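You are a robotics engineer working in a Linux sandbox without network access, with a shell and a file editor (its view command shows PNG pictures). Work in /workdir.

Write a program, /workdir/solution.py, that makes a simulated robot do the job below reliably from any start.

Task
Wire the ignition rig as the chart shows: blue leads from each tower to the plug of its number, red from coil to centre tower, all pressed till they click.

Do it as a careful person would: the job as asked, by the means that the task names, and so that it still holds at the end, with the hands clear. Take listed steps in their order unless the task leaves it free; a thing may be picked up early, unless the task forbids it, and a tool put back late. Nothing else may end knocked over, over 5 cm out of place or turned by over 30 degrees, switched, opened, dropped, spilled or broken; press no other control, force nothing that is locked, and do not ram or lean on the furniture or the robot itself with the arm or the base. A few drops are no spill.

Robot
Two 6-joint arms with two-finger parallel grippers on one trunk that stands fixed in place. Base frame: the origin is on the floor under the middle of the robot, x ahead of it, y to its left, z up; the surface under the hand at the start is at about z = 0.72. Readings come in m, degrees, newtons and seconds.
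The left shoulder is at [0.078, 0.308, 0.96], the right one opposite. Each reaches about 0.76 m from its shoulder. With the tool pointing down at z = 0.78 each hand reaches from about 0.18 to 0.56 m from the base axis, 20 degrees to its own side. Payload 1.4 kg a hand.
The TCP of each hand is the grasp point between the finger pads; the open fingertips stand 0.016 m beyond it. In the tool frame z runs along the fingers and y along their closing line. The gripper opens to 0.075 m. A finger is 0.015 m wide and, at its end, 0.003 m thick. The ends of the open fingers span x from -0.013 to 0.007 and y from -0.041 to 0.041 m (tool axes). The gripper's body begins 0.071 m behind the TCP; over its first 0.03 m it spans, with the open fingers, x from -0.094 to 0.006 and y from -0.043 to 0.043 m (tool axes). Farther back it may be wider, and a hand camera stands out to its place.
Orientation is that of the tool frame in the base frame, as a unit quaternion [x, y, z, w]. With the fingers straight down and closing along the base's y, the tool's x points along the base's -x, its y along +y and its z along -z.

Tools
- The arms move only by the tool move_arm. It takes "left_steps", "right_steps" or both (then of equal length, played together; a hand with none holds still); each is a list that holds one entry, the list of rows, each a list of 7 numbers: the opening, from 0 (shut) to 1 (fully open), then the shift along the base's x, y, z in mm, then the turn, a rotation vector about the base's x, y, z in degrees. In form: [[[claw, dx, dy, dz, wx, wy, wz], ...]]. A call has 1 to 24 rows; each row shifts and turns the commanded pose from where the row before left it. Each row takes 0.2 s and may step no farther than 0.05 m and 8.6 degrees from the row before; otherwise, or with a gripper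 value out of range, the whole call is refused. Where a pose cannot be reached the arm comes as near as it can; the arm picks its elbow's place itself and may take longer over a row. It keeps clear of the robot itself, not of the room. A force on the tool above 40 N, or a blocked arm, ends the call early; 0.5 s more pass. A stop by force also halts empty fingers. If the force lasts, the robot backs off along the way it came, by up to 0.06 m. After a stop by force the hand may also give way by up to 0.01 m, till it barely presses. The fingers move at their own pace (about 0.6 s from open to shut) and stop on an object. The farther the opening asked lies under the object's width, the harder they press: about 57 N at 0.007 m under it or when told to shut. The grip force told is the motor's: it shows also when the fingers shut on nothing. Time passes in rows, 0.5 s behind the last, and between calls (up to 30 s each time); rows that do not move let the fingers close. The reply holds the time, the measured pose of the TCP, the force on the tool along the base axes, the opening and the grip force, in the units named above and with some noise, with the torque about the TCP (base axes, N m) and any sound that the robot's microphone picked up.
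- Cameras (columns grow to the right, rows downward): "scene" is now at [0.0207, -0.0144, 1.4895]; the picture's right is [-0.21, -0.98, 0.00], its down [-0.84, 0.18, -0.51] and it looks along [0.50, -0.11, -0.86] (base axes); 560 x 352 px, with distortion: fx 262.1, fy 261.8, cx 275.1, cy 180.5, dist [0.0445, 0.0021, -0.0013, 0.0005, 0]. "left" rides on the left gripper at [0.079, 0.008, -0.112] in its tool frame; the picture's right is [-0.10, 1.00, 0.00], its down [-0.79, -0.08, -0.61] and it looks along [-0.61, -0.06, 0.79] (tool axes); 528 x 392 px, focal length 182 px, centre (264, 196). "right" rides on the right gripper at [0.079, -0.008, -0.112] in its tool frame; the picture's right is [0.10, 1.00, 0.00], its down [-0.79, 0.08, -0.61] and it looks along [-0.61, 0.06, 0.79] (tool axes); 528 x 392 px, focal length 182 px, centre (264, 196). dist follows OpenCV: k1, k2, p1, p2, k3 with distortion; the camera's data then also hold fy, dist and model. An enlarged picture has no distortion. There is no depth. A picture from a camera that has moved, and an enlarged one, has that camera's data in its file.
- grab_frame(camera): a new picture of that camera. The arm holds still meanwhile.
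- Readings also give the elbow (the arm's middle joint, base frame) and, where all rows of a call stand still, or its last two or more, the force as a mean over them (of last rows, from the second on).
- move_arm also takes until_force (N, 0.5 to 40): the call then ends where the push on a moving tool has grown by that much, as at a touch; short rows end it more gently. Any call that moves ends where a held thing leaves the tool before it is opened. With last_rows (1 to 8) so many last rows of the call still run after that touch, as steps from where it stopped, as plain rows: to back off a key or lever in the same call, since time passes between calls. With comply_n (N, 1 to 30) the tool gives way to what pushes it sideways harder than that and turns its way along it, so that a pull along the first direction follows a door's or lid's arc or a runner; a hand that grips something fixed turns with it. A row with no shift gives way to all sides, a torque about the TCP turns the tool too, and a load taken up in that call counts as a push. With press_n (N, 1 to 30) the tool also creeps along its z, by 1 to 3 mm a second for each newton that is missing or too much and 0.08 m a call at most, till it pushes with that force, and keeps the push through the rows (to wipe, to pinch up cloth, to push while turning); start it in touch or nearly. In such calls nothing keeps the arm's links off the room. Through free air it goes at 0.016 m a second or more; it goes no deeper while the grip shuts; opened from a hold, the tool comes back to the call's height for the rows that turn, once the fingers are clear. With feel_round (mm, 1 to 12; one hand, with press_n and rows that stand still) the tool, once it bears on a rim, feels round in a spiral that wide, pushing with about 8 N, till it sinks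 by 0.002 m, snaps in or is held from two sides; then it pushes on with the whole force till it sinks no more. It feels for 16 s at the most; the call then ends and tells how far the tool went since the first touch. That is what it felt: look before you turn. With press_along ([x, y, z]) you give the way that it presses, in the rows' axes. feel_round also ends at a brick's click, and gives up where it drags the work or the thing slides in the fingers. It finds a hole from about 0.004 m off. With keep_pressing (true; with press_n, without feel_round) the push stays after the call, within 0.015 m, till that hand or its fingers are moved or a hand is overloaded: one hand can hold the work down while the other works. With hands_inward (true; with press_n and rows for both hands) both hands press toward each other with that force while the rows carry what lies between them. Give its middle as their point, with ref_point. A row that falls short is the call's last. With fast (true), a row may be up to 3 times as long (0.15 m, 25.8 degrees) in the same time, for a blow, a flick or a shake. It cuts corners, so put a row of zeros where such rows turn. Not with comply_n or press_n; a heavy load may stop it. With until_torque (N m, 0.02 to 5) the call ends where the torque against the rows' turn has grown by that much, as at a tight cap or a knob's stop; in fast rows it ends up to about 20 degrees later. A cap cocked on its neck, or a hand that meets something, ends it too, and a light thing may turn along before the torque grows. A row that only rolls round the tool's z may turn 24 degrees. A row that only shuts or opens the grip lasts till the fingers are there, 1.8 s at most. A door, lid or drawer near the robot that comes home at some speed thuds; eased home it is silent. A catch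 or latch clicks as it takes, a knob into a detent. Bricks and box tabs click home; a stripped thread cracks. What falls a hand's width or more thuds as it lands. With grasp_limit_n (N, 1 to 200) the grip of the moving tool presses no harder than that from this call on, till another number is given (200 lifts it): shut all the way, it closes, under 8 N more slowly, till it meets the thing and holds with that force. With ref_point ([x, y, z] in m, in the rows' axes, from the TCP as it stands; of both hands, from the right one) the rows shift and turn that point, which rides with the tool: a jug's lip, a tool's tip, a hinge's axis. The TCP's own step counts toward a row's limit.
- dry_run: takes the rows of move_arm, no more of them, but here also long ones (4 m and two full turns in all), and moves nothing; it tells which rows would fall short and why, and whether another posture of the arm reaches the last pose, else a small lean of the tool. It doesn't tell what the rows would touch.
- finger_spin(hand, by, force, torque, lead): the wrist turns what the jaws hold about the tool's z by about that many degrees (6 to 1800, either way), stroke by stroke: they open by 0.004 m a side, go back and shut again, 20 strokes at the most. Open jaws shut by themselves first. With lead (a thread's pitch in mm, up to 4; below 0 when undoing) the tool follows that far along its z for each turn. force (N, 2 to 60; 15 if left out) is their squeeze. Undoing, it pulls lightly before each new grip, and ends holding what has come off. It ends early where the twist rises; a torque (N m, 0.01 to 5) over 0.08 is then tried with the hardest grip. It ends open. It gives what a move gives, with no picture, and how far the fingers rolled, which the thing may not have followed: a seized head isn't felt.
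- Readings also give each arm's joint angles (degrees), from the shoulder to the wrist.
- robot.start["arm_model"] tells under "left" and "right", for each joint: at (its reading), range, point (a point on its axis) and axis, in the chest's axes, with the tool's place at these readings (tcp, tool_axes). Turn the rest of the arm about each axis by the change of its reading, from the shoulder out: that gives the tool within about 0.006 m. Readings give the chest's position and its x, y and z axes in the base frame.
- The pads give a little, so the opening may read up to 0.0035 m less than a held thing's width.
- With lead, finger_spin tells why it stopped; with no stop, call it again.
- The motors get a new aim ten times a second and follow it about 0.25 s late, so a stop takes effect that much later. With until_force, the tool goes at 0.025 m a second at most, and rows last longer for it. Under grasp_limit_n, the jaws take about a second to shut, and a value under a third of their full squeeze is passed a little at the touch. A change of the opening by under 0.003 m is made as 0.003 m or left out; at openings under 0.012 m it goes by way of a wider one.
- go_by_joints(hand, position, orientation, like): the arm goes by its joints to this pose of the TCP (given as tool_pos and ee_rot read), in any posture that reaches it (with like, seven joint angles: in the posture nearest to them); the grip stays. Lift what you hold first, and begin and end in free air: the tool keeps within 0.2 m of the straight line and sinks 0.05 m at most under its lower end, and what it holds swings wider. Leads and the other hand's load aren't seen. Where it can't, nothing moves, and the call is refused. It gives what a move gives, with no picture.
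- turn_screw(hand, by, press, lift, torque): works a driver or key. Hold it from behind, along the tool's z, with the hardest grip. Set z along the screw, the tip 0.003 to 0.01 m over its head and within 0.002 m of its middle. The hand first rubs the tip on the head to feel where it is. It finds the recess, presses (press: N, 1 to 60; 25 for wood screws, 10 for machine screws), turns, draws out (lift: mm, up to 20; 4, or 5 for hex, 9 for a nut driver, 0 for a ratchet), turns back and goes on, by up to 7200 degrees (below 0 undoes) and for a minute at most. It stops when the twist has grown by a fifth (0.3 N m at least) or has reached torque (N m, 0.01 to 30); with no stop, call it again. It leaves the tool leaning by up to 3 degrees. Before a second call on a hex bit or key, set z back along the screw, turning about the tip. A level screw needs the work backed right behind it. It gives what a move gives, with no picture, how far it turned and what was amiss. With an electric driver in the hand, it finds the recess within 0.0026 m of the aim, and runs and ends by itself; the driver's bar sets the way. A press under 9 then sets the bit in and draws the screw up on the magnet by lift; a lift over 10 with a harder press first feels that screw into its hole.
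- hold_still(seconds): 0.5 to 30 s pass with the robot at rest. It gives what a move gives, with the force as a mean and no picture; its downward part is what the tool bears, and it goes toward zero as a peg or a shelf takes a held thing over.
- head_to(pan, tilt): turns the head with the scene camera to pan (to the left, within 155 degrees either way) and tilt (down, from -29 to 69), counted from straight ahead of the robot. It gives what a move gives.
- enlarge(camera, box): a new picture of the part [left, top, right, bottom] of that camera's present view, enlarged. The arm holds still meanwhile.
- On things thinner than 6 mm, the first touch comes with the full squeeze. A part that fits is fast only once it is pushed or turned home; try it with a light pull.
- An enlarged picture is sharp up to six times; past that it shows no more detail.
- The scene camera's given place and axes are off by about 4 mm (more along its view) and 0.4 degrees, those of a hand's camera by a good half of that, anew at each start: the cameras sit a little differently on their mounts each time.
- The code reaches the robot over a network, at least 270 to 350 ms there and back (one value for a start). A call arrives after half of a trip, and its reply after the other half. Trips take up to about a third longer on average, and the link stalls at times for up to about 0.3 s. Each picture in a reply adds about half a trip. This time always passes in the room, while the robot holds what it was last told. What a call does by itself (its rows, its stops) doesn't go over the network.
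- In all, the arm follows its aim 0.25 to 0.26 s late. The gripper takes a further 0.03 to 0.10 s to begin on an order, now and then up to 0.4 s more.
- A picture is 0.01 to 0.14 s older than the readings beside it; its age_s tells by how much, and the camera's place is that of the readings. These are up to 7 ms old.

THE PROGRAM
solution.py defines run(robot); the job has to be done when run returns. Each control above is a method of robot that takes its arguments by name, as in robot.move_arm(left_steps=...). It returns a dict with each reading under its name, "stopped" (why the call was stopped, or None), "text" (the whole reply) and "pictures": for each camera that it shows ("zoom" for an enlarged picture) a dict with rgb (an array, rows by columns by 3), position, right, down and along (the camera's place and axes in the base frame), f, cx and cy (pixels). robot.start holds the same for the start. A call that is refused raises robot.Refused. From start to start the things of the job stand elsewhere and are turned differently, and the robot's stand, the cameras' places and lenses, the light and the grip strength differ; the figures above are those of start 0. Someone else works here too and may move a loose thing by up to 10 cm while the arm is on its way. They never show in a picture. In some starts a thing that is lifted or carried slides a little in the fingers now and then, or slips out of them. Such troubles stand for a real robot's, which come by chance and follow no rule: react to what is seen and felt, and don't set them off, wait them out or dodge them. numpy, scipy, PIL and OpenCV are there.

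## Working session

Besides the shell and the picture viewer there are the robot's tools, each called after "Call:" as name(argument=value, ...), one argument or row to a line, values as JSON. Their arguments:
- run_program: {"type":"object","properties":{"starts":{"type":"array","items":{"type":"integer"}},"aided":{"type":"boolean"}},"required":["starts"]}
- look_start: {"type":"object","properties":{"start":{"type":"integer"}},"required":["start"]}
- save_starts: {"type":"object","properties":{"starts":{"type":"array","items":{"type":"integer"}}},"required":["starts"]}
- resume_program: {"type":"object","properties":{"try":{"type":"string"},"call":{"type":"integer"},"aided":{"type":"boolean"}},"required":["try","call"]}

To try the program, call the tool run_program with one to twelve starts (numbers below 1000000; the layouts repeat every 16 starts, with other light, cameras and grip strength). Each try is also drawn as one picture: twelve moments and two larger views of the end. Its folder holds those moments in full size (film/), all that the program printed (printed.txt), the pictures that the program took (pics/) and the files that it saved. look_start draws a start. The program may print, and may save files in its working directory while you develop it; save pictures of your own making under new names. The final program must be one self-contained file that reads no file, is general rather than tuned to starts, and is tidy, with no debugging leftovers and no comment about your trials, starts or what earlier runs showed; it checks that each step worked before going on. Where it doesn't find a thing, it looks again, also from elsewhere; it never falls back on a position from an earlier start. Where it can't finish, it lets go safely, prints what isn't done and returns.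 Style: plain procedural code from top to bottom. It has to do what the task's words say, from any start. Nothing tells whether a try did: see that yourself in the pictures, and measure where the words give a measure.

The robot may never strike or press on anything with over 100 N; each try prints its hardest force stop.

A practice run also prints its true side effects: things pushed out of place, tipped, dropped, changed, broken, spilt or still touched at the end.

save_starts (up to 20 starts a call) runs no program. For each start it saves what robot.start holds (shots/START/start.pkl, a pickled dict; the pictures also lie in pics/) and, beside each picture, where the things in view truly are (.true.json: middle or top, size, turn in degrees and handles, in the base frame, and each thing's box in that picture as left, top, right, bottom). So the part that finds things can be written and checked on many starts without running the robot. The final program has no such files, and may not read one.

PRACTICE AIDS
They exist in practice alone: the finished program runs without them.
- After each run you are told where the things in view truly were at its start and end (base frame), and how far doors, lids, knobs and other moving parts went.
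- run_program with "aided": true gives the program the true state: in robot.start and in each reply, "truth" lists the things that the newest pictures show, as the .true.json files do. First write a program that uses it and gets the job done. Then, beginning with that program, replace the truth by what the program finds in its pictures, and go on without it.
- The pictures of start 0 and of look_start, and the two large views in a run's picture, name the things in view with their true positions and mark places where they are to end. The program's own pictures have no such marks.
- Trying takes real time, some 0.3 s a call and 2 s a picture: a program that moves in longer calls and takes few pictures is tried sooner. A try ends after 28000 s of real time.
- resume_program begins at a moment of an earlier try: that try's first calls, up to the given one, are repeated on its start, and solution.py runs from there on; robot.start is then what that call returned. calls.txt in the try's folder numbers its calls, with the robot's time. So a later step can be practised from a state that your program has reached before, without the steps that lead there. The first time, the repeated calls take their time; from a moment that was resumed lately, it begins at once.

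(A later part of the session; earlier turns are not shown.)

```bash
cd /workdir && cat src/p6_pick.py src/p9_swing.py src/dev_tail.py src/e14.py
```

```text
# ---------------------------------------------------------------- picking a lead up by its cable

PICK_OPENING = 0.018
FINGERTIPS = np.array([[x, y * (PICK_OPENING / 2 + 0.001), 0.016] for x in (-0.007, 0.005) for y in (-1, 1)])


def backed(T, distance):
    """The tool's pose drawn back along its fingers."""
    return shifted(T, -np.asarray(distance)[..., None] * T[..., :3, 2])


def holds_cable(hand):
    return 0.0025 < opening(hand) < 0.0075


def pinch_poses(line):
    """Ways to pinch a cable, as tool poses, their places on the line and their costs."""
    k, sign, tilt, lean = (a.ravel() for a in np.meshgrid(
        np.arange(2, len(line) - 2), (1, -1), np.radians([-20, 0, 15, 30, 42]), np.radians([-36, -18, 0, 18, 36])))
    along = unit(line[k + 2] - line[k - 2])
    T = frame(-UP, sign[:, None] * along, line[k]) @ pose(turn(0, lean) @ turn(1, -tilt), np.zeros(3))
    T = T @ pose(np.eye(3), [0.001, 0, -0.007])
    sunk = np.maximum(-0.0035 - bench_distance(carry(T, FINGERTIPS)).min(-1), 0) / -T[:, 2, 2]
    from_end = STEP * np.minimum(k, len(line) - 1 - k)
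    beside = bench_distance(carry(backed(T, sunk), FINGERTIPS * [1, 1.1, 1]) + 0.008 * UP).min(-1)
    off_place = np.abs(from_end - 0.04) if S.tangles % 3 == 2 else np.maximum(0.11 - from_end, 0)  # a hook that is lifted first sheds its load
    cost = (0.6 * tilt ** 2 + 2.2 * lean ** 2 + 3 * along[:, 2] ** 2 + 60 * sunk + 450 * np.minimum(off_place, 0.11) ** 2
            + 500 * np.maximum(0.004 - beside, 0) + 2 * (beside < 0))
    good = (sunk < 0.0085) & (np.abs(along[:, 2]) < 0.75)
    return backed(T, sunk)[good], k[good], cost[good]


def best_pinch(line, others, region):
    """The cheapest way to pinch a cable within a region without meeting the others: its cost, the hand and the pose."""
    T, k, cost = pinch_poses(line)
    cost = cost + 99 * (~region(line[k]) | (norm(line[k, None] - S.strands) < 0.009).any(1))
    ends = np.vstack([boot_places(other) for other in [line] + others])
    cost = cost + 60 * np.maximum(0.04 - norm(line[k, None] - ends).min(1), 0)
    points = np.vstack([line] + others)
    local = carry(inverse(T), points)
    near = box_distance(np.abs(local[..., 0] + 0.002) - 0.008, np.abs(local[..., 1]) - PICK_OPENING / 2 - 0.003, local[..., 2] - 0.016)
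    near[:, :len(line)][np.abs(np.arange(len(line)) - k[:, None]) < 8] = 1
    cost = cost + 250 * np.maximum(0.012 - near.min(1), 0)
    cost = cost + 1.5 * sum(norm(line[k] - place) < 0.025 for place in S.missed)
    best = (np.inf, None, None)
    for hand in SIDE:
        q, above = joints_for(hand, T), joints_for(hand, backed(T, 0.055))
        room = np.minimum(np.minimum(joint_room(hand, q), joint_room(hand, above)), q[:, 2] - 0.4)
        index = np.flatnonzero(room > 0.05)
        total = cost[index] + 2 * np.maximum(0.25 - room[index], 0)
        index, total = index[np.argsort(total)[:400]], np.sort(total)[:400]
        if len(index):
            gaps = room_gaps(hand, q[index], PICK_OPENING)
            body, fingers = gaps[:, 2 * len(FINGER_BALLS):].min(1), gaps[:, :2 * len(FINGER_BALLS)].min(1)
            shanks = gaps[:, :2 * len(FINGER_BALLS)][:, np.tile(FINGER_BALLS[:, 2] < 0, 2)].min(1)
            total = (total + 60 * np.maximum(0.025 - body, 0) + 400 * np.maximum(0.005 - shanks, 0)
                     + 99 * ((body < 0.008) | (fingers < -0.006)))
            total = total + 40 * np.maximum(0.015 - strand_gap(hand, q[index], PICK_OPENING), 0)
            if total.min() < best[0]:
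                best = (total.min(), hand, T[index[total.argmin()]])
    return best


def boot_places(line):
    """About where the boots lie that a traced cable ends in."""
    return np.array([line[end] + 0.02 * unit(line[end] - line[near]) for end, near in ((0, 2), (-1, -3))])


def covers(other, line):
    """From 0 to 1, how surely another cable lies across a lead; one under it, which its pins may rake up, counts less."""
    apart, to_boots = denser(other)[:, None] - line, denser(other)[:, None] - boot_places(line)
    crossing = norm(apart[..., :2]) < 0.005
    return max(0.2 + 0.8 * (apart[crossing][:, 2].max() > 0.003) if crossing.any() else 0,
               0.7 * ((norm(to_boots[..., :2]) < 0.022) & (to_boots[..., 2] > 0.002)).any())


def on_rig(points):
    """From 0 to 1, how likely it is that plugged cables will come to lie over the points."""
    x, y, _ = np.moveaxis(to_rig(points), -1, 0)
    return np.clip(1 - box_distance(np.abs(x - 0.02) - 0.14, np.abs(y) - 0.14, -1.0) / 0.04, 0, 1)


def is_plugged(line):
    tails = [carry(B, TAIL_END) for B in S.plugged.values()]
    if any(norm(line - tail).min() < 0.015 for tail in tails):
        return True
    return len(S.strands) > 0 and np.mean(cKDTree(S.strands).query(line)[0] < 0.006) > 0.5


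def lift_by_cable(hand, T, lines, colour):
    """Pinch the cable at the tool's pose T, after a close look at where it lies now, and lift it."""
    S.claw[hand] = PICK_OPENING
    if not travel({hand: joints_for(hand, backed(T, 0.055))}):
        return False
    glide({hand: backed(T, 0.035)})
    settle(hand, backed(T, 0.035), tolerance=0.002)
    points = np.vstack(lines)
    points = points[norm(points - T[:3, 3]) < 0.04]
    view = look(hand, points, 0.02)
    steps = np.arange(-0.01, 0.0101, 0.001)
    shifts = (steps[:, None, None] * T[:3, 1] + steps[::2, None] * T[:3, 0]).reshape(-1, 3)
    score = cable_score([view], [ridge(view, colour)], points + shifts[:, None]).clip(-0.2).mean(1)
    k = (score - 2000 * dot(shifts, shifts)).argmax()
    if score[k] < 0.3:
        return False
    T = shifted(T, shifts[k] * [1, 1, 0])
    settle(hand, backed(T, 0.02), tolerance=0.0015)
    glide({hand: T}, 0.04, until_force=20)
    set_grip(hand, 0.0)
    if holds_cable(hand):
        glide({hand: shifted(T, 0.03 * UP)}, 0.04)
    if holds_cable(hand):
        return True
    S.missed.append(T[:3, 3])
    set_grip(hand, PICK_OPENING)
    glide({hand: backed(T, 0.055)})
    return False


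def pick_options(found, colour, region):
    """The ways to pick a loose lead of a colour, or one of the other colour that lies on such a lead."""
    lines = [(kind, line) for kind in found for line in found[kind]]
    loose = np.array([len(line) > (10 if kind == "blue" else 22) and not is_plugged(line) for kind, line in lines])
    wanted = loose & [kind == colour for kind, _ in lines]
    cover = np.array([[other is not line and covers(other, line) for _, other in lines] for _, line in lines], float)
    urge = loose * [0.5 * on_rig(line).max() + 1.3 * on_rig(line).mean() + 3 * (norm(line[:, None, :2] - S.in_the_way[:, :2]) < 0.045).any()
                    for _, line in lines]
    options = []
    for k, (kind, line) in enumerate(lines):
        frees = wanted & (cover[:, k] > 0.5)
        if wanted[k] or (loose[k] and len(line) > 30 and (frees.any() or urge[k] > 0.9)):
            cost, hand, T = best_pinch(line, [other for _, other in lines if other is not line], region)
            cost += (4.5 * cover[k].sum() + 12 * max(0.27 - STEP * len(line), 0) - 2.5 * max(urge[k], (urge * frees).max())
                     + (kind != colour) * (2 + 1.5 * S.moved_aside) + 1.5 * S.tangles * S.random.random())
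            if cost < 50:
                options.append(SimpleNamespace(cost=cost, hand=hand, pose=T, colour=kind, line=line))
    return options


def pick_from(centre, half, colour):
    """Pick the lead that is easiest to get from a patch of the bench. Gives the pick, or None."""
    looker = min(SIDE, key=lambda hand: norm(centre[:2] - [0.06, 0.3 * SIDE[hand]]))
    views = survey(looker, centre, half)

    def in_patch(points):
        return (np.abs(points[..., :2] - centre[:2]) < half + 0.03).all(-1) & (points[..., 2] > TABLE_Z) & (points[..., 2] < 0.9)

    found = {kind: trace_cables(views, kind, in_patch) for kind in ("blue", "red")}
    options = pick_options(found, colour, in_patch) if found[colour] else []
    keep('pick', views, found, options)
    say('options', [(o.colour[0], round(o.cost, 1)) for o in options])
    if not options:
        return None
    pick = min(options, key=lambda option: option.cost)
    S.loose = S.loose[cKDTree(pick.line[:, :2]).query(S.loose[:, :2])[0] > 0.012]
    rest(OTHER[pick.hand])
    return pick if lift_by_cable(pick.hand, pick.pose, found[pick.colour], pick.colour) else None


# ---------------------------------------------------------------- changing an awkward grip
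# The free hand pinches the boot's pin and turns the boot about its tail between the other hand's opened fingers.

PINCHES = np.array([pose(turn(2, around) @ turn(1, -np.pi / 2 - along) @ turn(2, flip), [0, 0, 0.0235]) @ pose(np.eye(3), [0.002, 0, -0.01])
                    for around in np.radians(np.arange(-75, 76, 25)) for along in np.radians([-15, 10, 35, 60]) for flip in (0, np.pi)])


def turning_grip(hand, new, fraction):
    """The grip some way from the present one to a new one, a little deeper and farther from the barrel."""
    old = S.held[hand][:3, :3].T
    R = rotation(np.asarray(fraction)[..., None] * rotvec(new[..., :3, :3] @ old.T)) @ old
    return pose(R, GRIP_POINT - [0.0035, 0, 0]) @ pose(np.eye(3), 0.007 * UP) @ inverse(PAD)


def posture_costs(hand, T):
    """Joint angles for the tool's poses, and what it costs that they are near their ends."""
    q = joints_for(hand, T)
    room = np.minimum(joint_room(hand, q), np.nan_to_num(q[..., 2]) - 0.35)
    return np.nan_to_num(q), 30 * np.maximum(0.25 - room, 0) ** 2 + 99 * (room < 0.07)


def meeting_costs(hand, T, pinching, cable):
    """How near the arms come to their end stops, each other, the bench and a cable, and how they hide the boot between them."""
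    poses, q, cost, gaps = {hand: T, OTHER[hand]: pinching}, {}, 0, []
    for arm in SIDE:
        q[arm], awkward = posture_costs(arm, poses[arm])
        body = body_balls(arm, q[arm])
        gaps += [room_gaps(arm, q[arm], PINCH_OPENING).min(1) - 0.01, strand_gap(arm, q[arm], PINCH_OPENING), sight_gap(*cable, *body)]
        sight = sight_gap((poses[OTHER[arm]] @ mount(OTHER[arm]))[:, :3, 3], T[:, :3, 3], *body)
        cost = cost + awkward + 100 * np.clip(0.015 - sight, 0, 0.02)
    gap = np.min(gaps + [arms_gap("left", q["left"], PINCH_OPENING, q["right"], PINCH_OPENING, 0.009)], 0)
    return cost + 200 * np.maximum(0.018 - gap, 0) + 99 * (gap < 0.006)


def turning_places(hand, anchor):
    """Random poses of a hand that leave the cable of its boot nearly straight, the two ends of that cable, and the costs."""
    count = 20000
    if anchor is None:
        near, cost = holding_places(hand, count, 0.0, [0.05, 0.07, 0.02])
        far, cost = near - 0.2 * UP, cost + 10 * off_table(near) + 12 * np.maximum(1.22 - near[:, 2], 0)
    else:
        far, span = np.tile(carry(anchor, TAIL_END - [0.03, 0, 0]), (count, 1)), S.random.uniform(0.14, 0.195, (count, 1))
        near = far + span * unit(UP + S.random.normal(0, 0.6, (count, 3)))
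        cost = 20 * (0.195 - span[:, 0]) + 30 * np.maximum(0.93 - near[:, 2], 0)
    axis = unit(unit(near - far) + S.random.normal(0, 0.7, (count, 3)))
    B = frame(np.cross(axis, S.random.normal(size=(count, 3))), axis, near) @ pose(np.eye(3), [0.03, 0, 0] - TAIL_END)
    T = B @ inverse(S.held[hand])
    q, awkward = posture_costs(hand, T)
    cost = cost + awkward + 1.5 * (1 - dot(axis, unit(near - far))) + 0.2 * norm(q - joints(hand))
    index = np.argsort(cost + S.random.uniform(0, 1.5, count))[:1500]
    return T[index], np.array([near[index], far[index]]), cost[index]


def choose_turn(hand, anchor, grip_cost):
    """The cheapest way to change a grip: its cost, where the hand holds the boot, the pinch and the new grip."""
    helper, pinches = OTHER[hand], S.held[hand] @ PINCHES
    T, cable, cost = turning_places(hand, anchor)
    cost = cost[:, None] + 0.5 * posture_costs(helper, backed(T[:, None] @ pinches, STAND_OFF))[1]
    t, p = cheapest(cost + posture_costs(helper, T[:, None] @ pinches)[1], 3000, 4.0)
    cost, start = cost[t, p], meeting_costs(hand, T[t], T[t] @ pinches[p], cable[:, t])
    k, = cheapest(cost + start, 400, 2.0)
    T, cable, p, cost = T[t[k]], cable[:, t[k]], p[k], cost[k]
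    start = np.maximum(start[k], meeting_costs(hand, T, backed(T @ pinches[p], STAND_OFF), cable))
    grip_cost = grip_cost + 0.3 * norm(rotvec(GRIPS[:, :3, :3] @ S.held[hand][:3, :3]))
    awkward = posture_costs(helper, T[:, None] @ inverse(GRIPS) @ PINCHES[p, None])[1]
    k, g = cheapest((cost + start)[:, None] + grip_cost + awkward, 1200, 4.0)
    on_the_way = [meeting_costs(hand, T[k], T[k] @ inverse(turning_grip(hand, GRIPS[g], fraction)) @ PINCHES[p[k]], cable[:, k])
                  for fraction in (0.25, 0.5, 0.75, 1.0)]
    cost = cost[k] + grip_cost[g] + np.max([start[k]] + on_the_way, 0)
    i = cost.argmin()
    return SimpleNamespace(cost=cost[i], pose=T[k[i]], pinch=PINCHES[p[k[i]]], index=g[i], cable=cable[:, k[i]])


def regrip(hand, plan, anchor):
    """Change a hand's grip on its boot with the help of the free hand; anchor is the lead's other boot if that is plugged."""
    helper, turning = OTHER[hand], choose_turn(hand, anchor, grip_costs(plan, hand, 2 * REGRIP_COST))
    say('regrip', hand, anchor is not None, 'cost %.1f' % turning.cost, np.degrees(rotvec(S.held[hand][:3, :3].T)).round(), np.degrees([LEANS[turning.index], TILTS[turning.index]]).round(), turning.pinch[:3, 2].round(1))
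    needs = hanging(hand) if anchor is None else carrying(plan)
    if turning.cost > 50 or not travel({hand: joints_for(hand, turning.pose)}, 0.12, needs) or strained():
        return
    S.claw[helper], B = PINCH_OPENING, tool(hand) @ S.held[hand]
    if not travel({helper: joints_for(helper, backed(B @ turning.pinch, STAND_OFF))}, 0.15,
                  lambda q: [sight_gap(*turning.cable, *arm_balls(helper, q[helper], PINCH_OPENING)) - 0.06]):
        return
    B = close_in(helper, plan.colour, B, turning.pinch, 0.004)
    if B is not None and 0.003 < opening(helper) < 0.018:
        pinch, grips = inverse(B) @ tool(helper), turning_grip(hand, GRIPS[turning.index], np.r_[0, eased(22)])
        path = as_read(helper, joints_for(helper, B @ inverse(S.held.pop(hand)) @ inverse(grips) @ pinch))
        set_grip(hand, PINCH_OPENING)
        stopped = play({helper: path[np.cumsum(np.isnan(path).any((1, 2))) == 0]}) if not np.isnan(path[0]).any() else "out of reach"
        say('   turned', stopped, opening(helper), F(helper).round())
        B = tool(helper) @ inverse(pinch)
        grip = GRIPS[norm(rotvec(inverse(B @ GRIPS)[:, :3, :3] @ tool(hand)[:3, :3])).argmin()]
        B = shut_on_tail(hand, plan.colour, B, grip)
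        if not holds_boot(hand):
            let_go(hand, TAKE_OPENING, 0.04)
            B = close_in(hand, plan.colour, tool(helper) @ inverse(pinch), grip, 0.005)
        if B is None or not holds_boot(hand):
            let_go(hand, TAKE_OPENING, STAND_OFF)
            rest(hand)
            put_down(helper, anchor)
            return
        S.held[hand] = inverse(tool(hand)) @ B
    let_go(helper, PINCH_OPENING, STAND_OFF)
    travel({helper: S.rest[helper]}, extra=lambda q: [sight_gap(*turning.cable, *arm_balls(helper, q[helper], PINCH_OPENING)) - 0.06])
    measure_grip(hand, plan.colour, 0.003)
    say('regripped', np.degrees(rotvec(S.held[hand][:3, :3].T)).round(), opening(hand))


def put_down(hand, anchor):
    """Let go of a lead that is plugged at its other end, or else lay it on the table."""
    if anchor is None:
        lay_down(hand)
    else:
        let_go(hand, TAKE_OPENING, STAND_OFF)
        rest(hand)

# ================= development only
import pickle, os, time, sys, glob
np.set_printoptions(precision=4, suppress=True, linewidth=200)
_call = call
LIMIT = 1e9
class Enough(Exception): pass
DEV = SimpleNamespace(n=0, log=[], t0=time.process_time())
def call(name, **arguments):
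    if S.last['time_s'] > LIMIT: say('TIME'); raise Enough()
    r = _call(name, **arguments); DEV.n += 1
    if r.get('stopped'): say('STOP', r['stopped'].split('hand)')[-1][:70])
    known = ('left', 'right', 'time_s', 'chest', 'head', 'stopped', 'text', 'pictures', 'truth')
    extra = {a: b for a, b in r.items() if not a.startswith(known + ('stops so',)) and 'times' not in a and a != 'taken'}
    if extra: say(str(extra)[:200])
    if r.get('stopped') and 'blocked' in r['stopped']: keep('blocked')
    return r
def say(*a):
    import re
    t = re.sub(r'np\.\w+\(([^)]*)\)', r'\1', ' '.join(str(x) for x in a)).replace("'", '')
    print('[%d %.0fs cpu%.0f]' % (DEV.n, S.last['time_s'], time.process_time() - DEV.t0), t, flush=True, file=open('log.txt', 'a'))
def checkpoint(tag='', **more):
    d = {k: v for k, v in vars(S).items() if k != 'robot'}; d['last'] = {a: b for a, b in S.last.items() if a != 'pictures'}
    pickle.dump((d, more), open('ck_%04d%s.pkl' % (DEV.n, tag), 'wb')); say('checkpoint', tag)
def restore(robot, path):
    d, more = pickle.load(open(glob.glob('/workdir/runs/' + path + '*.pkl')[0], 'rb')); vars(S).update(d); S.robot = robot
    DEV.n = int(path.split('ck_')[1][:4])
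    return more
def savelog(): pickle.dump(DEV.log, open('log.pkl', 'wb'))
def auto(robot):
    for f in sorted(glob.glob('/workdir/runs/*/ck_*.pkl'), reverse=True):
        d, more = pickle.load(open(f, 'rb'))
        if abs(d['last']['time_s'] - robot.start['time_s']) < 3 and all(np.allclose(d['last'][h + '_tool_pos'], robot.start[h + '_tool_pos'], atol=6e-4) for h in SIDE):
            S.pops = S.stops = S.tangles = 0; S.in_the_way = np.zeros((0, 3)); vars(S).update(d); S.robot = robot; take_readings(robot.start); DEV.n = int(f.split('ck_')[1][:4]); print('restored', f)
            return more
    raise RuntimeError('no checkpoint')
def keep(tag, *things):
    def strip(x):
        if isinstance(x, (list, tuple)): return type(x)(strip(y) for y in x)
        if isinstance(x, SimpleNamespace): return SimpleNamespace(**{k: v for k, v in vars(x).items() if k != 'colours'})
        return x
    st = {k: v for k, v in vars(S).items() if k not in ('robot', 'scene', 'hand_view')}; st['last'] = {a: b for a, b in S.last.items() if a != 'pictures'}
    pickle.dump((strip(things), st), open('keep_%04d_%s.pkl' % (DEV.n, tag), 'wb'))
def F(h): return np.array(S.last.get(h + '_mean force', S.last[h + '_force']))
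_wire = wire
def wire(names, colour):
    import traceback
    for _ in range(4):
        try: return _wire(names, colour)
        except Enough: raise
        except Exception:
            say('CRASH', traceback.format_exc()[-900:]); DEV.crashes = getattr(DEV, 'crashes', 0) + 1
            if DEV.crashes > 2: raise Enough()
    return False
_run = run
def run(robot):
    try:
        if robot.start['time_s'] > 1:
            more = auto(robot)
            if ONE: wire(more['names'], colour_at(more['names'][0]))
            else: wire_all()
            rest(*SIDE)
        else: _run(robot)
    except Enough: pass
    print('plugged', len(S.plugged), 'time', int(S.last['time_s']), 'calls', DEV.n)
ONE = False
ONE = False
LIMIT = 2900
```

```bash
cd /workdir && cat src/p4_see.py && sed -n 1,400p src/p5_trace.py
```

```text
# ---------------------------------------------------------------- seeing boots
# A boot's frame has its origin in the middle of the barrel, z along the pin and the tail toward -x.

PIN_TIP = np.array([0.0, 0.0, 0.028])
PIN_MIDDLE = np.array([0.0, 0.0, 0.02])
TAIL_END = np.array([-0.023, 0.0, -0.0045])
BOOT_TOP = np.array([0.0, 0.0, -0.012])
BARREL_BASE = 0.012
PITCH = 0.00025  # of the grid on which a socket's top is searched
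BODY, BRASS, CABLE = range(3)


def rings(axis, through, profile):
    """Points on circles about a line along a coordinate axis; the profile lists station and radius."""
    a = np.linspace(0, 2 * np.pi, 24, endpoint=False)
    points = [np.roll(np.c_[0 * a + station, r * np.cos(a), r * np.sin(a)], axis, 1) for station, r in profile]
    return np.vstack(points) + through


# Each part: its colour, its surface, and how many points mark its outline.
BOOT_PARTS = (
    (BODY, rings(2, 0, [(-0.012, 0.007), (-0.009, 0.0085), (0.0105, 0.0085), (0.012, 0.008)]), 40),
    (BODY, rings(0, TAIL_END * UP, [(0.0, 0.0062), (-0.008, 0.006), (-0.023, 0.0044)]), 28),
    (BRASS, rings(2, 0, [(0.012, 0.0028), (0.0265, 0.0028), (0.028, 0.0018)]), 36),
    (CABLE, rings(0, TAIL_END * UP, [(-0.023, 0.0029), (-0.029, 0.0029)]), 16))
OUTLINE_COLOUR = np.concatenate([[colour] * count for colour, _, count in BOOT_PARTS])


def spread_directions(count):
    k = np.arange(count) + 0.5
    z = 1 - 2 * k / count
    return heading(2.399963 * k) * np.sqrt(1 - z * z)[:, None] + z[:, None] * UP


def colours(view):
    """How blue, red, brassy, yellow (as brass that mirrors red things is too) and dark each pixel is."""
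    if not hasattr(view, "colours"):
        r, g, b = np.moveaxis(np.log(cv2.GaussianBlur(view.rgb.astype(np.float32), (0, 0), 0.7) + 6), -1, 0)
        view.colours = {
            "blue": np.clip((b - r - 0.3) / 0.5, 0, 1) * np.clip((b - g - 0.12) / 0.12, 0, 1),
            "red": np.clip((r - g - 0.25) / 0.55, 0, 1) * np.clip((b - g + 0.2 * (r - g) + 0.04) / 0.08, 0, 1),
            "brass": np.clip((g - b - 0.2) / 0.35, 0, 1) * np.clip((0.55 * (g - b) - (r - g) + 0.04) / 0.08, 0, 1),
            "yellow": np.clip((g - b - 0.3 - 0.25 * np.maximum(r - g, 0)) / 0.2, 0, 1),
            "dark": np.clip((5.2 - np.maximum(np.maximum(r, g), b)) / 0.7, 0, 3)}
    return view.colours


def boot_outline(sight):
    """Points on a boot's outline as seen along sight, their outward normals, and which of them show."""
    across = frame(sight, np.roll(sight, 1) * [1, -2, 3] + 0.01, np.zeros(3))[:3, :2]
    canvas = np.full((160, 160), -1, np.int16)
    points, normals = [], []
    for k in sorted(range(4), key=lambda k: -[0, 0, sight[2], -sight[0]][k]):
        hull = cv2.convexHull((BOOT_PARTS[k][1] @ across * 2000 + 80).astype(np.float32))
        cv2.fillConvexPoly(canvas, (hull * 16).astype(np.int32), BOOT_PARTS[k][0], shift=4)
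    for _, surface, count in BOOT_PARTS:
        loop = surface[cv2.convexHull((surface @ across * 2000).astype(np.float32), returnPoints=False)[:, 0]]
        loop = np.vstack([loop, loop[:1]])
        gone = np.r_[0, np.cumsum(norm(np.diff(loop @ across, axis=0)))]
        at = (np.arange(count) + 0.5) / count * gone[-1]
        points.append(np.stack([np.interp(at, gone, c) for c in loop.T], -1))
        normals.append(unit(np.cross(np.diff(loop, axis=0)[np.searchsorted(gone, at) - 1], sight)))
    points, normals = np.vstack(points), np.vstack(normals)
    within, beyond = (canvas[tuple(np.rint((points + d * normals) @ across * 2000 + 80).astype(int).T[::-1])]
                      for d in (-0.0008, 0.0008))
    cut_end = (points[:, 0] < -0.0285)
    return points, normals, (within == OUTLINE_COLOUR) & (beyond != OUTLINE_COLOUR) & ~cut_end


SIGHTS = spread_directions(400)
OUTLINES = [np.array(part) for part in zip(*map(boot_outline, SIGHTS))]


def outline_match(view, colour, poses, outline, reach):
    """For each pose and outline point, how clearly the picture changes colour there (at most 1)."""
    maps = colours(view)
    layers = np.dstack([maps["dark" if colour == "blue" else "red"], maps["brass"], maps[colour]])
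    points, normals, shown = outline
    local = (inverse(view.T) @ poses).astype(np.float32)
    values = []
    for d in (-min(reach, 0.002), reach):
        p = (points + d * normals).astype(np.float32) @ np.swapaxes(local[:, :3, :3], 1, 2) + local[:, None, :3, 3]
        pixels = view.centre.astype(np.float32) + view.f * p[..., :2] / np.maximum(p[..., 2:], 0.01)
        values.append(sample(layers, pixels, np.nan)[:, np.arange(len(OUTLINE_COLOUR)), OUTLINE_COLOUR])
    return np.nan_to_num(np.clip(np.minimum(values[0] - values[1], 2 * values[0] - 0.4), -0.3, 1)) * shown


def likely_boots(views, colour, poses, count):
    """The few poses, all unlike each other, that fit the pictures best."""
    score = 0
    for view in views:
        nearest = (dot((unit(poses[:, :3, 3] - view.T[:3, 3]))[:, None], np.swapaxes(poses[:, :3, :3], 1, 2)) @ SIGHTS.T).argmax(1)
        score = score + outline_match(view, colour, poses, [part[nearest] for part in OUTLINES], 0.003).sum(1)
    found = []
    for _ in range(count):
        found.append(poses[score.argmax()])
        score[norm(carry(poses, TAIL_END) - carry(found[-1], TAIL_END)) < 0.018] = -np.inf
    return found


def fit_boot(views, colour, start, spread, trust=None, pivot=np.zeros(3)):
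    """Refine a boot's pose; the first view counts as exact and the others may be off a little.

    Spread is how far to search along and about the boot's own axes through the pivot, and trust how far it may stray.
    Gives the pose and, for each view, the share of the outline that was found and how far off the view is.
    """
    slack = np.repeat([0.0015 if view.camera == views[0].camera else 0.003 for view in views[1:]], 3)
    trust = np.r_[np.full(6, 9.0) if trust is None else trust, slack]
    mean, covariance = np.zeros(len(trust)), np.diag(np.r_[spread, slack] ** 2)
    for reach in np.geomspace(0.003, 0.0006, 14):
        tries = S.random.multivariate_normal(mean, covariance, 260, method="cholesky")
        tries[0] = mean
        poses = start @ pose(rotation(tries[:, 3:6]), tries[:, :3] + pivot) @ pose(np.eye(3), -pivot)
        score, shares = -0.7 * dot(tries / trust, tries / trust), []
        for k, view in enumerate(views):
            outline = boot_outline(unit(poses[0, :3, 3] - view.T[:3, 3]) @ poses[0, :3, :3])
            moved = shifted(poses, tries[:, 3 + 3 * k:6 + 3 * k] * (k > 0))
            match = outline_match(view, colour, moved, outline, max(reach, 1.3 * depth(view, start[:3, 3]) / view.f)).sum(1)
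            score = score + match
            shares.append(match[0] / outline[2].sum())
        best = tries[np.argsort(-score)[:26]]
        covariance = 0.35 * covariance + 0.65 * (best - mean).T @ (best - mean) / len(best)
        mean = best.mean(0)
    return start @ shifted(nudge(mean[:6]), pivot) @ pose(np.eye(3), -pivot), np.array(shares), np.r_[0, 0, 0, mean[6:]].reshape(-1, 3)


def brass_rays(view):
    """Lines of sight to the brassy spots of a picture that have the size of a pin."""
    _, _, stats, centres = cv2.connectedComponentsWithStats((colours(view)["brass"] > 0.4).astype(np.uint8))
    area = stats[1:, cv2.CC_STAT_AREA] / view.scale ** 2
    order = np.argsort(-area)
    return rays(view, centres[1:][order[(area[order] > 5e-6) & (area[order] < 3e-4)][:80]])


def colour_near(views, places, kind, reach):
    """The share of the pictures that show a colour near each place; a place outside a picture counts half."""
    total = 0.0
    for view in views:
        apart = cv2.distanceTransform((colours(view)[kind] < 0.5).astype(np.uint8), cv2.DIST_L2, 3)
        got = sample(apart, project(view, places), np.nan) * depth(view, places) / view.f
        total = total + np.nan_to_num(np.exp(-(got / reach) ** 4), nan=0.5)
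    return total / len(views)


def find_pins(views, colour, region):
    """Places in a region where the pictures agree on a brassy spot near a lead, the likeliest first."""
    eyes, sights = [view.T[:3, 3] for view in views], [brass_rays(view) for view in views]
    places = [np.zeros((0, 3))]
    for i, j in combinations(range(len(views)), 2):
        a, b, span = sights[i][:, None], sights[j], eyes[j] - eyes[i]
        c = dot(a, b)
        on_a = eyes[i] + a * ((dot(a, span) - c * dot(b, span)) / (1.000001 - c * c))[..., None]
        on_b = eyes[j] + b * dot(on_a - eyes[j], b)[..., None]
        places.append(((on_a + on_b) / 2)[(np.abs(c) < 0.96) & (norm(on_a - on_b) < 0.009)])
    places = np.vstack(places)
    places, pins = places[region(places)], []
    score = (colour_near(views, places, "brass", 0.009) + colour_near(views, places, colour, 0.055)
             + colour_near(views, places, "dark" if colour == "blue" else "red", 0.018))
    while len(places) and score.max() > 1.8:
        group = norm(places - places[score.argmax()]) < 0.012
        pins.append(places[group].mean(0))
        places, score = places[~group], score[~group]
    return pins


def ring_templates(scale):
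    """What the edges of a socket's hole, sleeve and top look like from above: by direction, and in all."""
    x, y = np.meshgrid(*[np.arange(-44, 45) * PITCH / scale] * 2)
    r, angle = np.hypot(x, y), np.arctan2(y, x)
    band = sum(weight * np.exp(-((r - radius) / 0.0004) ** 2) / radius for radius, weight in ((0.0039, 1.0), (0.0047, 0.6), (0.00905, 0.8)))
    return [(band * part / band.sum()).astype(np.float32) for part in (np.cos(2 * angle), np.sin(2 * angle), 1.0)]


RING_SCALES = np.linspace(0.944, 1.056, 9)
RINGS = [ring_templates(scale) for scale in RING_SCALES]


def peak(score, within):
    """Weights that average over the places whose score is near the best."""
    weight = np.maximum(score - score.max() + within, 0)
    return weight / weight.sum()


def beside_boots(view, boots):
    """A picture that is 0 where the boots show and 1 elsewhere."""
    free = np.ones(view.rgb.shape[:2], np.float32)
    for B in boots:
        for _, surface, _ in BOOT_PARTS:
            cv2.fillConvexPoly(free, cv2.convexHull(project(view, carry(B, surface)).astype(np.int32)), 0)
    return free


def cable_over(view, hole, B):
    """How much of a socket's top a picture shows covered by blue cable, beside the boot B."""
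    disc = np.vstack([radius * heading(np.arange(0, 2 * np.pi, 0.0005 / radius)) for radius in np.arange(0.0005, 0.009, 0.0005)])
    return sample(beside_boots(view, [B]) * (colours(view)["blue"] > 0.4), project(view, hole + disc + 0.003 * UP)).mean()


def find_hole(view, guess, reach, boots=()):
    """Where a socket's hole is, with the range taken from its size, and how clearly it shows (at most 0.8) past the boots."""
    steps = np.arange(-95, 96) * PITCH
    grid = guess + np.stack(np.broadcast_arrays(steps, steps[:, None], 0.0), -1)
    glare = cv2.erode((view.rgb.min(2) > 248).astype(np.uint8), np.ones((7, 7), np.uint8))
    pixels = project(view, grid)
    shown = cv2.erode(sample(beside_boots(view, boots) * (1 - glare), pixels), np.ones((5, 5)))
    flat = cv2.GaussianBlur(sample(np.log(view.rgb.astype(np.float32) + 25), pixels), (0, 0), 0.8)
    gx, gy = (cv2.Sobel(flat, -1, *order, scale=0.125) for order in ((1, 0), (0, 1)))
    weight = shown / (dot(gx, gx) + dot(gy, gy) + 0.001)
    images = weight * (dot(gx, gx) - dot(gy, gy)), 2 * weight * dot(gx, gy), shown
    cosine, sine, seen = np.swapaxes([[cv2.filter2D(image, -1, part) for image, part in zip(images, ring)] for ring in RINGS], 0, 1)
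    score = (cosine + sine) / (seen + 0.25) * (norm(grid - guess) < reach)
    weight, eye = peak(score, 0.04), view.T[:3, 3]
    scale = 1 + (weight.sum((1, 2)) @ RING_SCALES - 1) * np.clip((score.max() - 0.35) / 0.25, 0.2, 1)
    return eye + (np.tensordot(weight.sum(0), grid, 2) - eye) / scale, score.max()


def centre_pin(view, colour, B):
    """The shift across the line of sight that lays a boot's pin on its picture, and the share of its outline that is found."""
    sight = unit(carry(B, PIN_TIP) - view.T[:3, 3])
    steps = np.arange(-12, 13) * 0.0002
    shifts = np.stack(np.meshgrid(steps, steps), -1).reshape(-1, 2) @ frame(sight, B[:3, 0], sight)[:3, :2].T
    outline = boot_outline(sight @ B[:3, :3])
    weight = np.where(OUTLINE_COLOUR == BRASS, 1.0, 0.03) * outline[2]
    score = sum(outline_match(view, colour, shifted(B, shifts), outline, reach) for reach in (0.0004, 0.0009)) @ weight / (2 * weight.sum())
    return peak(score - 6000 * dot(shifts, shifts), 0.05) @ shifts, score.max()


def boot_views(hand, B, margin):
    """Close pictures of a boot from a hand's camera and from each other camera that sees it."""
    others = [camera for camera in ("scene", OTHER[hand]) if in_sight(camera, carry(B, PIN_TIP / 2))
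              and not (camera in S.held and sight_gap(camera_now(camera)[:3, 3], B[:3, 3], (tool(camera) @ S.held[camera])[None, :3, 3], 0.02) < 0)]
    return [look(camera, carry(B, np.array([PIN_TIP, TAIL_END, -PIN_TIP / 2])), margin) for camera in [hand] + others]


# ---------------------------------------------------------------- seeing cables

CABLE_RADIUS = 0.003
CABLE_LENGTH = 0.3
STEP = 0.006
BENDS = np.array([(0.0, 0.0)] + [(bend, 2 * np.pi * k / count) for bend, count in ((0.11, 6), (0.24, 9), (0.42, 11), (0.65, 12), (0.9, 14))
                                 for k in range(count)])


def find_chart():
    """Place the chart by the line along which its pale board meets the bench."""
    xs, ys = np.arange(0.17, 0.42, 0.002), np.arange(-0.32, 0.32, 0.004)
    ground = carry(rig_pose(), np.stack(np.broadcast_arrays(xs, ys[:, None], TABLE_Z), -1).reshape(-1, 3))
    view = look("scene", ground[::40], 0.01)
    r, g, b = np.moveaxis(sample(view.rgb.astype(np.float32), project(view, ground)).reshape(len(ys), -1, 3) + 1, -1, 0)
    warmth = r / b / np.median((r / b)[:, :25])
    pale = ((warmth > 1.15) & (warmth < 1.7) & (g > np.median(g[:, :25]))).astype(float)
    edge = ndimage.correlate1d(pale, np.r_[[-1.0] * 5, [0.5] * 10] / 5, 1, origin=-2)
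    feet = np.c_[xs[edge.argmax(1)], ys][edge.max(1) > 0.75]
    best = feet[:0]
    for yaw in np.arange(-0.4, 0.4, 0.01):
        ahead = feet @ [np.cos(yaw), np.sin(yaw)]
        for level in ahead[::6]:
            on_line = feet[np.abs(ahead - level) < 0.004]
            if len(on_line) > len(best):
                best = on_line
    if len(best) >= 35:
        slope, x = np.polyfit(best[:, 1], best[:, 0], 1)
        y = (best[0, 1] + best[-1, 1]) / 2
        S.chart = (x + slope * y, y, -np.arctan(slope), max(0.22, 0.44 - (best[-1, 1] - y)))


def ridge(view, colour):
    """Distance in pixels to the edge of the cable's colour, positive inside it; and where things may hide it."""
    mask = (colours(view)[colour] > 0.5).astype(np.uint8)
    within = cv2.distanceTransform(mask, cv2.DIST_L2, 5)
    distance = cv2.GaussianBlur(np.clip(within - cv2.distanceTransform(1 - mask, cv2.DIST_L2, 5), -60, 60), (0, 0), 0.6)
    widest = view.scale * (0.011 if colour == "blue" else 0.007)
    blob = cv2.distanceTransform((within < widest).astype(np.uint8), cv2.DIST_L2, 5) < widest + 2
    hidden = (colours(view)["dark"] > 1.3) | (colours(view)["red" if colour == "blue" else "blue"] > 0.5)
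    return np.dstack([distance, blob | (hidden & (mask == 0))]).astype(np.float32)


def cable_score(views, ridges, points):
    """How well the pictures agree that the points lie on the middle of a cable (at most 1)."""
    total = 0.0
    for view, image in zip(views, ridges):
        got = sample(image, project(view, points), np.nan)
        value = np.clip(got[..., 0] * depth(view, points) / view.f / CABLE_RADIUS + 0.15, -1.3, 1)
        total = total + np.nan_to_num(value * (1 - got[..., 1]) - 0.1 * got[..., 1], nan=-0.1)
    return total / len(views)


def crest_pixels(image, most):
    """Pixels on the middle of the cables in a picture."""
    distance = image[..., 0] * (1 - image[..., 1])
    pixels = np.argwhere((distance > 0.8) & (distance >= cv2.dilate(distance, np.ones((3, 3))) - 0.2))[:, ::-1]
    return pixels[::len(pixels) // most + 1]


def align_views(views):
    """Shift each picture's camera a little, so that all agree on the cables that the first one shows."""
    heights = TABLE_Z + CABLE_RADIUS + np.arange(0, 0.04, 0.0015)
    ridges = [np.maximum(ridge(view, "blue"), ridge(view, "red")) * np.float32([1, 0]) for view in views]
    points = np.stack([at_height(views[0], crest_pixels(ridges[0], 250), z) for z in heights], 1)
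    if len(points) < 20:
        return
    grid = np.array([(x, y, 0) for x in range(-7, 8) for y in range(-7, 8) if x * x + y * y < 55]) * 0.0013
    scores = [cable_score([view], [image], points - grid[:, None, None]).clip(-0.3) for view, image in zip(views[1:], ridges[1:])]
    chosen = np.zeros((len(scores),) + points.shape[:2])
    raised = 0.25 * np.minimum((heights - heights[0]) / 0.006, 1)
    shifts = {}
    for _ in range(3):
        for k in np.argsort([view.slack for view in views[1:]]):
            fit = (scores[k] + chosen.sum(0) - chosen[k] - raised).max(2).mean(1)
            shifts[k] = (fit - 0.012 * (norm(grid) / views[k + 1].slack) ** 2).argmax()
            chosen[k] = scores[k][shifts[k]]
    for k, index in shifts.items():
        views[k + 1].T = shifted(views[k + 1].T, grid[index])


def follow(views, ridges, start, directions):
    """Follow a cable from a point by a beam search. Gives the points of its middle line."""
    paths = np.tile(start, (len(directions), 1, 1))
    fan = heading(BENDS[:, 1]) * np.sin(BENDS[:, :1]) + np.cos(BENDS[:, :1]) * UP
    aloft = bench_distance(start[None])[0] > 0.04  # there no other cables mislead, so sharp hooks are believed
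    bending = 1.3 * BENDS[:, 0] ** 2 / (1 + 2.0 * aloft * BENDS[:, 0] ** 2)
    gains, best, line = np.zeros(len(paths)), 0.0, paths[0]
    for step in range(int(CABLE_LENGTH / STEP) + 1):
        ways = fan @ np.swapaxes(frame(directions, np.roll(directions, 1, 1) * [1, -2, 3] + 0.01, start)[:, :3, :3], 1, 2)
        ahead = paths[:, -1:] + STEP * ways
        gain = gains[:, None] + cable_score(views, ridges, ahead) - 0.25 - bending - 150 * np.maximum(TABLE_Z + 0.001 - ahead[..., 2], 0)
        order = np.argsort(-gain, None)[:900]
        ahead, ways, gain, parents = ahead.reshape(-1, 3)[order], ways.reshape(-1, 3)[order], gain.ravel()[order], order // len(BENDS)
        if step > 2:
            gain = gain - 250 * np.maximum(0.009 - norm(paths[parents, :-2] - ahead[:, None]).min(1), 0)
        order = np.argsort(-gain)
        cells = np.floor(ahead[order] / 0.0016) @ [1, 1e3, 1e6] + np.floor(ways[order] / 0.35) @ [1e9, 1e10, 1e11]
        kept = order[np.sort(np.unique(cells, return_index=True)[1])[:130]]
        paths, directions, gains = np.concatenate([paths[parents[kept]], ahead[kept, None]], 1), ways[kept], gain[kept]
        if gains[0] > best:
            best, line = gains[0], paths[0]
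        if gains[0] < best - 2.0:
            break
    return line.copy()


def explain(views, ridges, points, radius=CABLE_RADIUS + 0.001):
    """Mark the points of a traced cable in the pictures as something that may hide other cables."""
    for view, image in zip(views, ridges):
        known = np.zeros(image.shape[:2], np.uint8)
        for point in points:
            if depth(view, point) > 0.03:
                centre = tuple(int(16 * u) for u in project(view, point).clip(-999, 999))
                cv2.circle(known, centre, int(16 * radius * view.f / depth(view, point)), 1, -1, shift=4)
        image[..., 1] = np.maximum(image[..., 1], known * (image[..., 0] > -1))


def loose_pixels(view, colour, known):
    """The pixels on the middle of cables of a colour, other than the cables whose points are known."""
    image = ridge(view, colour)
    explain([view], [image], known, 0.009)
    return crest_pixels(image, 2000)


def trace_cables(views, colour, region):
    """The middle lines of the cables of one colour in a region."""
    ridges = [ridge(view, colour) for view in views]
    points = np.vstack([view.T[:3, 3] + rays(view, crest_pixels(image, 300))[:, None] * np.arange(0.12, 1.1, 0.002)[:, None]
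                        for view, image in zip(views[:3], ridges)])
    if not len(points):
        return []
    possible = region(points)
    score = np.full(possible.shape, -1.0)
    score[possible] = cable_score(views, ridges, points[possible])
    seeds = points[np.arange(len(points)), score.argmax(1)][score.max(1) > 0.4]
    seeds = seeds[bench_distance(seeds) > np.where(seeds[:, 2] > 0.75, 0.001, -0.003)]
    lines = []
    for _ in range(30):
        score = cable_score(views, ridges, seeds)
        if not len(seeds) or score.max() < 0.4:
            break
        support = np.exp(-(norm(seeds[:, None] - seeds) / 0.03) ** 2) @ (score > 0.4)
        seed = seeds[(score * np.minimum(support, 12)).argmax()]
        line = follow(views, ridges, seed, spread_directions(30))
        for _ in range(2):
            if len(line) > 4:
                line = follow(views, ridges, line[-1], unit(line[-3:-2] - line[-1]))
        seeds = seeds[norm(seeds - seed) > 0.008]
        if len(line) >= 6 and np.median(bench_distance(line)) > -0.002:
            line[1:-1] = (line[:-2] + 2 * line[1:-1] + line[2:]) / 4
            lines.append(line)
            explain(views, ridges, denser(line))
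    return lines


def trace_from_boot(views, ridges, B):
    """The cable that leaves a boot's tail."""
    return follow(views, ridges, carry(B, TAIL_END), SIGHTS[SIGHTS @ B[:3, 0] < -0.8])


def find_boots(views, colour, region):
    """The boots in a region, each with the cable that leaves it. The pictures are shifted to agree on them."""
    turns = (frame(spread_directions(130), np.array([0.3, 0.5, 0.8]), np.zeros(3))[:, None, :3, :3]
             @ turn(2, np.radians(np.arange(0, 360, 20)))).reshape(-1, 3, 3)
    ridges = [ridge(view, colour) for view in views]

    def fitted(start):
        B, shares, shifts = fit_boot(views, colour, start, np.array([0.003] * 3 + [0.2, 0.2, 0.3]))
        moved = [SimpleNamespace(**{**vars(view), "T": shifted(view.T, -shift)}) for view, shift in zip(views, shifts)]
        share = np.sort(shares)[-3:].mean()
        line = trace_from_boot(moved, ridges, B) if share > 0.35 else []
        return SimpleNamespace(pose=B, line=line, share=share, shifts=shifts * (shares > 0.4)[:, None], shares=shares,
                               spots=np.array([project(view, B[:3, 3]) / view.scale for view in moved]),
                               merit=share + 0.15 * min(len(line) / 10, 1))

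    boots = []
    for pin in find_pins(views, colour, region)[:8]:
        if any(norm(carry(boot.pose, PIN_MIDDLE) - pin) < 0.015 for boot in boots):
            continue
        fits = [fitted(start) for start in likely_boots(views, colour, pose(turns, pin - turns @ PIN_MIDDLE), 2)]
        boot = max(fits, key=lambda fit: fit.merit)
        if boot.share > 0.33 and boot.merit < 0.85:
            fits += [fitted(boot.pose @ pose(turn(2, roll), np.zeros(3))) for roll in np.radians([60, 120, 180, 240, 300])]
            boot = max(fits, key=lambda fit: fit.merit)
        say('   boot %.2f %d' % (boot.share, len(boot.line)))
        if boot.share > 0.45 and len(boot.line) > 5:
            boots = [other for other in boots if other.merit > boot.merit or not same_boot(boot, other)]
            if not any(same_boot(boot, other) for other in boots):
                boots.append(boot)
                for view, shift in zip(views, boot.shifts):
                    view.T = shifted(view.T, -shift / len(boots))
    return boots


def same_boot(a, b):
    """Whether two finds are one boot: they share a place, the cable that leaves them, or their outline in some picture."""
    apart = norm(a.pose[:3, 3] - b.pose[:3, 3])
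    shared = np.median(norm(a.line[4:14, None] - denser(b.line[:24])).min(1))
    alike = (norm(a.spots - b.spots) < 0.004) & (np.minimum(a.shares, b.shares) > 0.45)
    return apart < 0.012 or (apart < 0.04 and shared < 0.005) or alike.any()


def denser(line):
    at = np.arange(0, len(line) - 0.9, 0.25)
    return np.stack([np.interp(at, np.arange(len(line)), c) for c in line.T], -1)


def survey(hand, centre, half):
    """Pictures of a patch of the bench from the scene camera and from several places of a hand's camera."""
    corners = centre + np.array([[x, y, z] for x in (-1, 1) for y in (-1, 1) for z in (0, 1)]) * np.r_[half, 0.04]
    views = [look("scene", corners, 0.01)]
    register(views[0], 0.01, 6)
    options = viewing_poses(hand, centre, 0.27, 0.36)
    eyes = unit((forward(hand, options) @ mount(hand))[:, :3, 3] - centre)
    visited = [unit(views[0].T[:3, 3] - centre)]
    for _ in range(7):
        if len(views) == 5 or not len(options):
            break
        novelty = np.min([norm(eyes - eye) for eye in visited], 0).clip(max=0.6)
        k = (novelty + 0.6 * eyes[:, 2] - 0.1 * norm(options - joints(hand))).argmax()
        visited.append(eyes[k])
        if travel({hand: options[k]}):
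            views.append(look(hand, corners, 0.0))
            register(views[-1], 0.035, 5)
    align_views(views)
    return views
```

```bash
cd /workdir && cat lib.py t93.py lg3.sh mk.sh; grep -n "^def " src/p2_cam.py; grep -h "inspect" runs/033_start11/log.txt runs/033_start3/log.txt runs/033_start12/log.txt
```

```text
import pickle,glob,json,sys,time,os
for _f in sorted(glob.glob('/workdir/src/p[1-9]_*.py')): exec(compile(open(_f).read(),_f,'exec'))
np.set_printoptions(precision=4,suppress=True,linewidth=200)
def state(path):
    d,more=pickle.load(open(glob.glob('/workdir/runs/'+path+'*.pkl')[0],'rb')); take_readings(d['last']); vars(S).update(d); return more
def pic(f,cam):
    f=glob.glob('/workdir/runs/'+f+'*.png')[0]
    c=json.load(open(f[:-4]+'.json')); c['rgb']=cv2.imread(f)[...,::-1].copy(); return make_view(cam,c)
def draw_boot(view,T,k=2,half=0.04,size=400,im=None):
    pts,nr,sh=boot_outline(unit(T[:3,3]-view.T[:3,3])@T[:3,:3])
    c=project(view,T[:3,3]); k=size/(2*half*view.f/depth(view,T[:3,3]))
    M=np.array([[k,0,size/2-k*c[0]],[0,k,size/2-k*c[1]]])
    im=cv2.warpAffine(view.rgb,M,(size,size),flags=cv2.INTER_CUBIC)
    im=(255*(im/255.)**0.7).astype(np.uint8)
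    for p,cl in zip(project(view,carry(T,pts[sh])),OUTLINE_COLOUR[sh]):
        u=M@np.r_[p,1]; cv2.circle(im,(int(u[0]*8),int(u[1]*8)),9,[(0,255,0),(255,0,255),(255,255,0)][cl],-1,cv2.LINE_AA,3)
    return im
def sheet(ims,cols,out='/workdir/v/a.png',labels=None):
    h=max(i.shape[0] for i in ims); w=max(i.shape[1] for i in ims); rows=-(-len(ims)//cols)
    M=np.zeros((rows*h,cols*w,3),np.uint8)
    for n,i in enumerate(ims):
        i=i.copy()
        if labels: cv2.putText(i,str(labels[n]),(3,14),0,0.45,(255,255,0),1,cv2.LINE_AA)
        M[n//cols*h:n//cols*h+i.shape[0],n%cols*w:n%cols*w+i.shape[1]]=i
    cv2.imwrite(out,M[...,::-1])
PAL=[(255,255,0),(0,255,0),(255,0,255),(0,255,255),(255,128,0),(255,255,255),(128,255,128),(255,128,128),(0,0,0)]
def draw_lines(view,lines):
    im=view.rgb.copy()
    for n,l in enumerate(lines):
        u=project(view,l); cv2.polylines(im,[(u*8).astype(np.int32)],False,PAL[n%9],1,cv2.LINE_AA,3)
        for e in (0,-1): cv2.circle(im,tuple(u[e].astype(int)),3,PAL[n%9],1)
        cv2.putText(im,'%d'%(len(l)*6-6),tuple(u[len(u)//2].astype(int)+3),0,0.4,PAL[n%9],1,cv2.LINE_AA)
    return im
def F(h): return np.array(S.last[h+"_force"])
def kept(f):
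    things,st=pickle.load(open(f,'rb')); take_readings(st['last']); vars(S).update(st); return things
def keep(*a): pass
def say(*a):
    if os.environ.get("SAY"): print(*a)
from lib import *
ims=[];lab=[]
for a in sys.argv[1:]:
    r,s,n=a.split(':')
    V,=kept(f'runs/{r}_start{s}/keep_{int(n):04d}_rig.pkl')
    for v in V[:1]+V[1:4:2]:
        c=project(v,carry(rig_pose(),[0.02,0,0.8])); k=440/(0.36*v.f/depth(v,carry(rig_pose(),[0.02,0,0.8]))); M=np.array([[k,0,220-k*c[0]],[0,k,190-k*c[1]]])
        ims.append((255*(cv2.warpAffine(v.rgb,M,(440,380),flags=cv2.INTER_CUBIC)/255.)**.7).astype(np.uint8)); lab.append(a)
sheet(ims,3 if len(sys.argv)<4 else 3,labels=lab)
#!/bin/bash
r=$1; shift
for s in "$@"; do echo -n "== $s:"; ./lg.sh $r $s | grep -E 'take cost|\] seat|ENTER|eased|regrip|take (None|tang|lost|no)|closed|JOB|\] pick|lay down|STOP|retrace|EMPTY|pop|lost|CRASH|leant|thud|caught|gone|\] press|TIME' | sed -E 's/^\[([0-9]+) ([0-9]+)s\] (JOB|pick|seat [lr]|STOP|take tang|take no|regrip|CRASH|lost)/ @\1 \3/; s/^\[([0-9]+) ([0-9]+)s\]//; s/left/L/g; s/right/R/g; s/take cost /t/; s/ *eased (.).*/e\1/; s/seat failed (.)[a-z]* (.).*/FAIL\1\2/; s/\{the (.)[a-z]* ([a-z ]*) leant on something, up to ([0-9]+).*/lean\1\3/; s/: the force on the tool changed.*/ touch/; s/ False \[[^]]*\]//; s/ True \[[^]]*\]/g/; s/False/F/g; s/True/T/g; s/ *eased (.).*/e\1/; s/\.0([,}])/\1/g; s/\. / /g; s/take None/OK/; s/closed 0.0(09|10|11).*//; s/ENTER /E/; s/JOB \(\(?(tower|coil) ?(.).*/JOB\2/; s/pick \[[^]]*\]/pick/; s/: the force on the tool passed its limit at//; s/ \(the read.*//; s/, blue//; s/lay down.*/lay/; s/press [a-z]+ [0-9a-z]* ?([0-9.]+)$/p\1/; s/ cost / /; s/\{L: ([-0-9]+), R: ([-0-9]+)\}/\1,\2/; s/\[ ?([-0-9]+) [^]]*\.\]$/l\1/; s/seated \[.*/u/; s/tower /T/; s/plug /P/; s/seat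 ([LR]) /\1/' | tr -d '\n'; echo; done
#!/bin/bash
cd /workdir; cat "$@" > solution.py
19:def rig_pose(calibration=None):
24:def to_rig(points):
29:def socket_place(name):
33:def mount(hand, calibration=None):
38:def joint_error(hand, load, calibration):
42:def camera_pose(view, calibration, play=np.zeros(6)):
49:def make_view(camera, picture):
63:def project(view, points, T=None):
69:def depth(view, points):
73:def rays(view, pixels):
78:def at_height(view, pixels, z):
83:def inside(view, pixels, border=0):
87:def sample(image, pixels, outside=0.0):
96:def camera_now(camera):
102:def look(camera, points, margin, most=6.0):
120:def in_sight(camera, point):
128:def dark_holes(view):
148:def pair_up(pixels, holes, tolerance):
155:def slopes(function, x, step=1e-5):
160:def update_calibration(measure, noise, extra_spread):
181:def register(view, search=0.02, least=5):
218:def rig_guess(view):
239:def find_rig():
265:def point_head(pan, tilt):
270:def viewing_poses(hand, target, near, far, rise=(0.55, 1.0), count=6000):
283:def calibrate_arm(hand):
[199 410s cpu33] inspect [222, 36]
[414 790s cpu74] inspect [282, 84, 42, 306]
[588 1105s cpu100] inspect [240, 6, 294, 294, 108, 294]
[771 1439s cpu145] inspect [300, 288, 6, 306, 294, 306, 306, 162]
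[940 1738s cpu179] inspect [270, 306, 48, 306, 306, 216, 306, 156, 294, 288]
[1173 2189s cpu235] inspect [306, 306, 306, 258, 300, 294, 306, 162, 282, 306, 306, 306]
[1426 2742s cpu304] inspect [252, 306, 306, 228, 84, 294, 306, 186, 270, 306, 270, 288]
[264 532s cpu39] inspect [222, 294]
[481 936s cpu83] inspect [288, 288, 198, 288]
[713 1390s cpu144] inspect [240, 294, 162, 102, 306, 306]
[892 1704s cpu171] inspect [228, 288, 306, 294, 306, 30, 300, 306]
[1054 2029s cpu213] inspect [120, 210, 144, 306, 204, 30, 294, 306, 306, 300]
[1334 2621s cpu278] inspect [228, 300, 132, 306, 306, 276, 204, 306, 294, 288, 300, 306]
[206 421s cpu33] inspect [294, 288]
[396 783s cpu84] inspect [300, 294, 294, 294]
[591 1196s cpu153] inspect [306, 216, 294, 306, 78, 114]
[846 1628s cpu197] inspect [126, 300, 294, 294, 288, 294, 186, 6]
[1013 1940s cpu241] inspect [294, 294, 300, 294, 288, 294, 288, 306, 294, 294]
[1255 2376s cpu294] inspect [126, 294, 300, 294, 294, 300, 288, 306, 222, 306, 294, 288]
```

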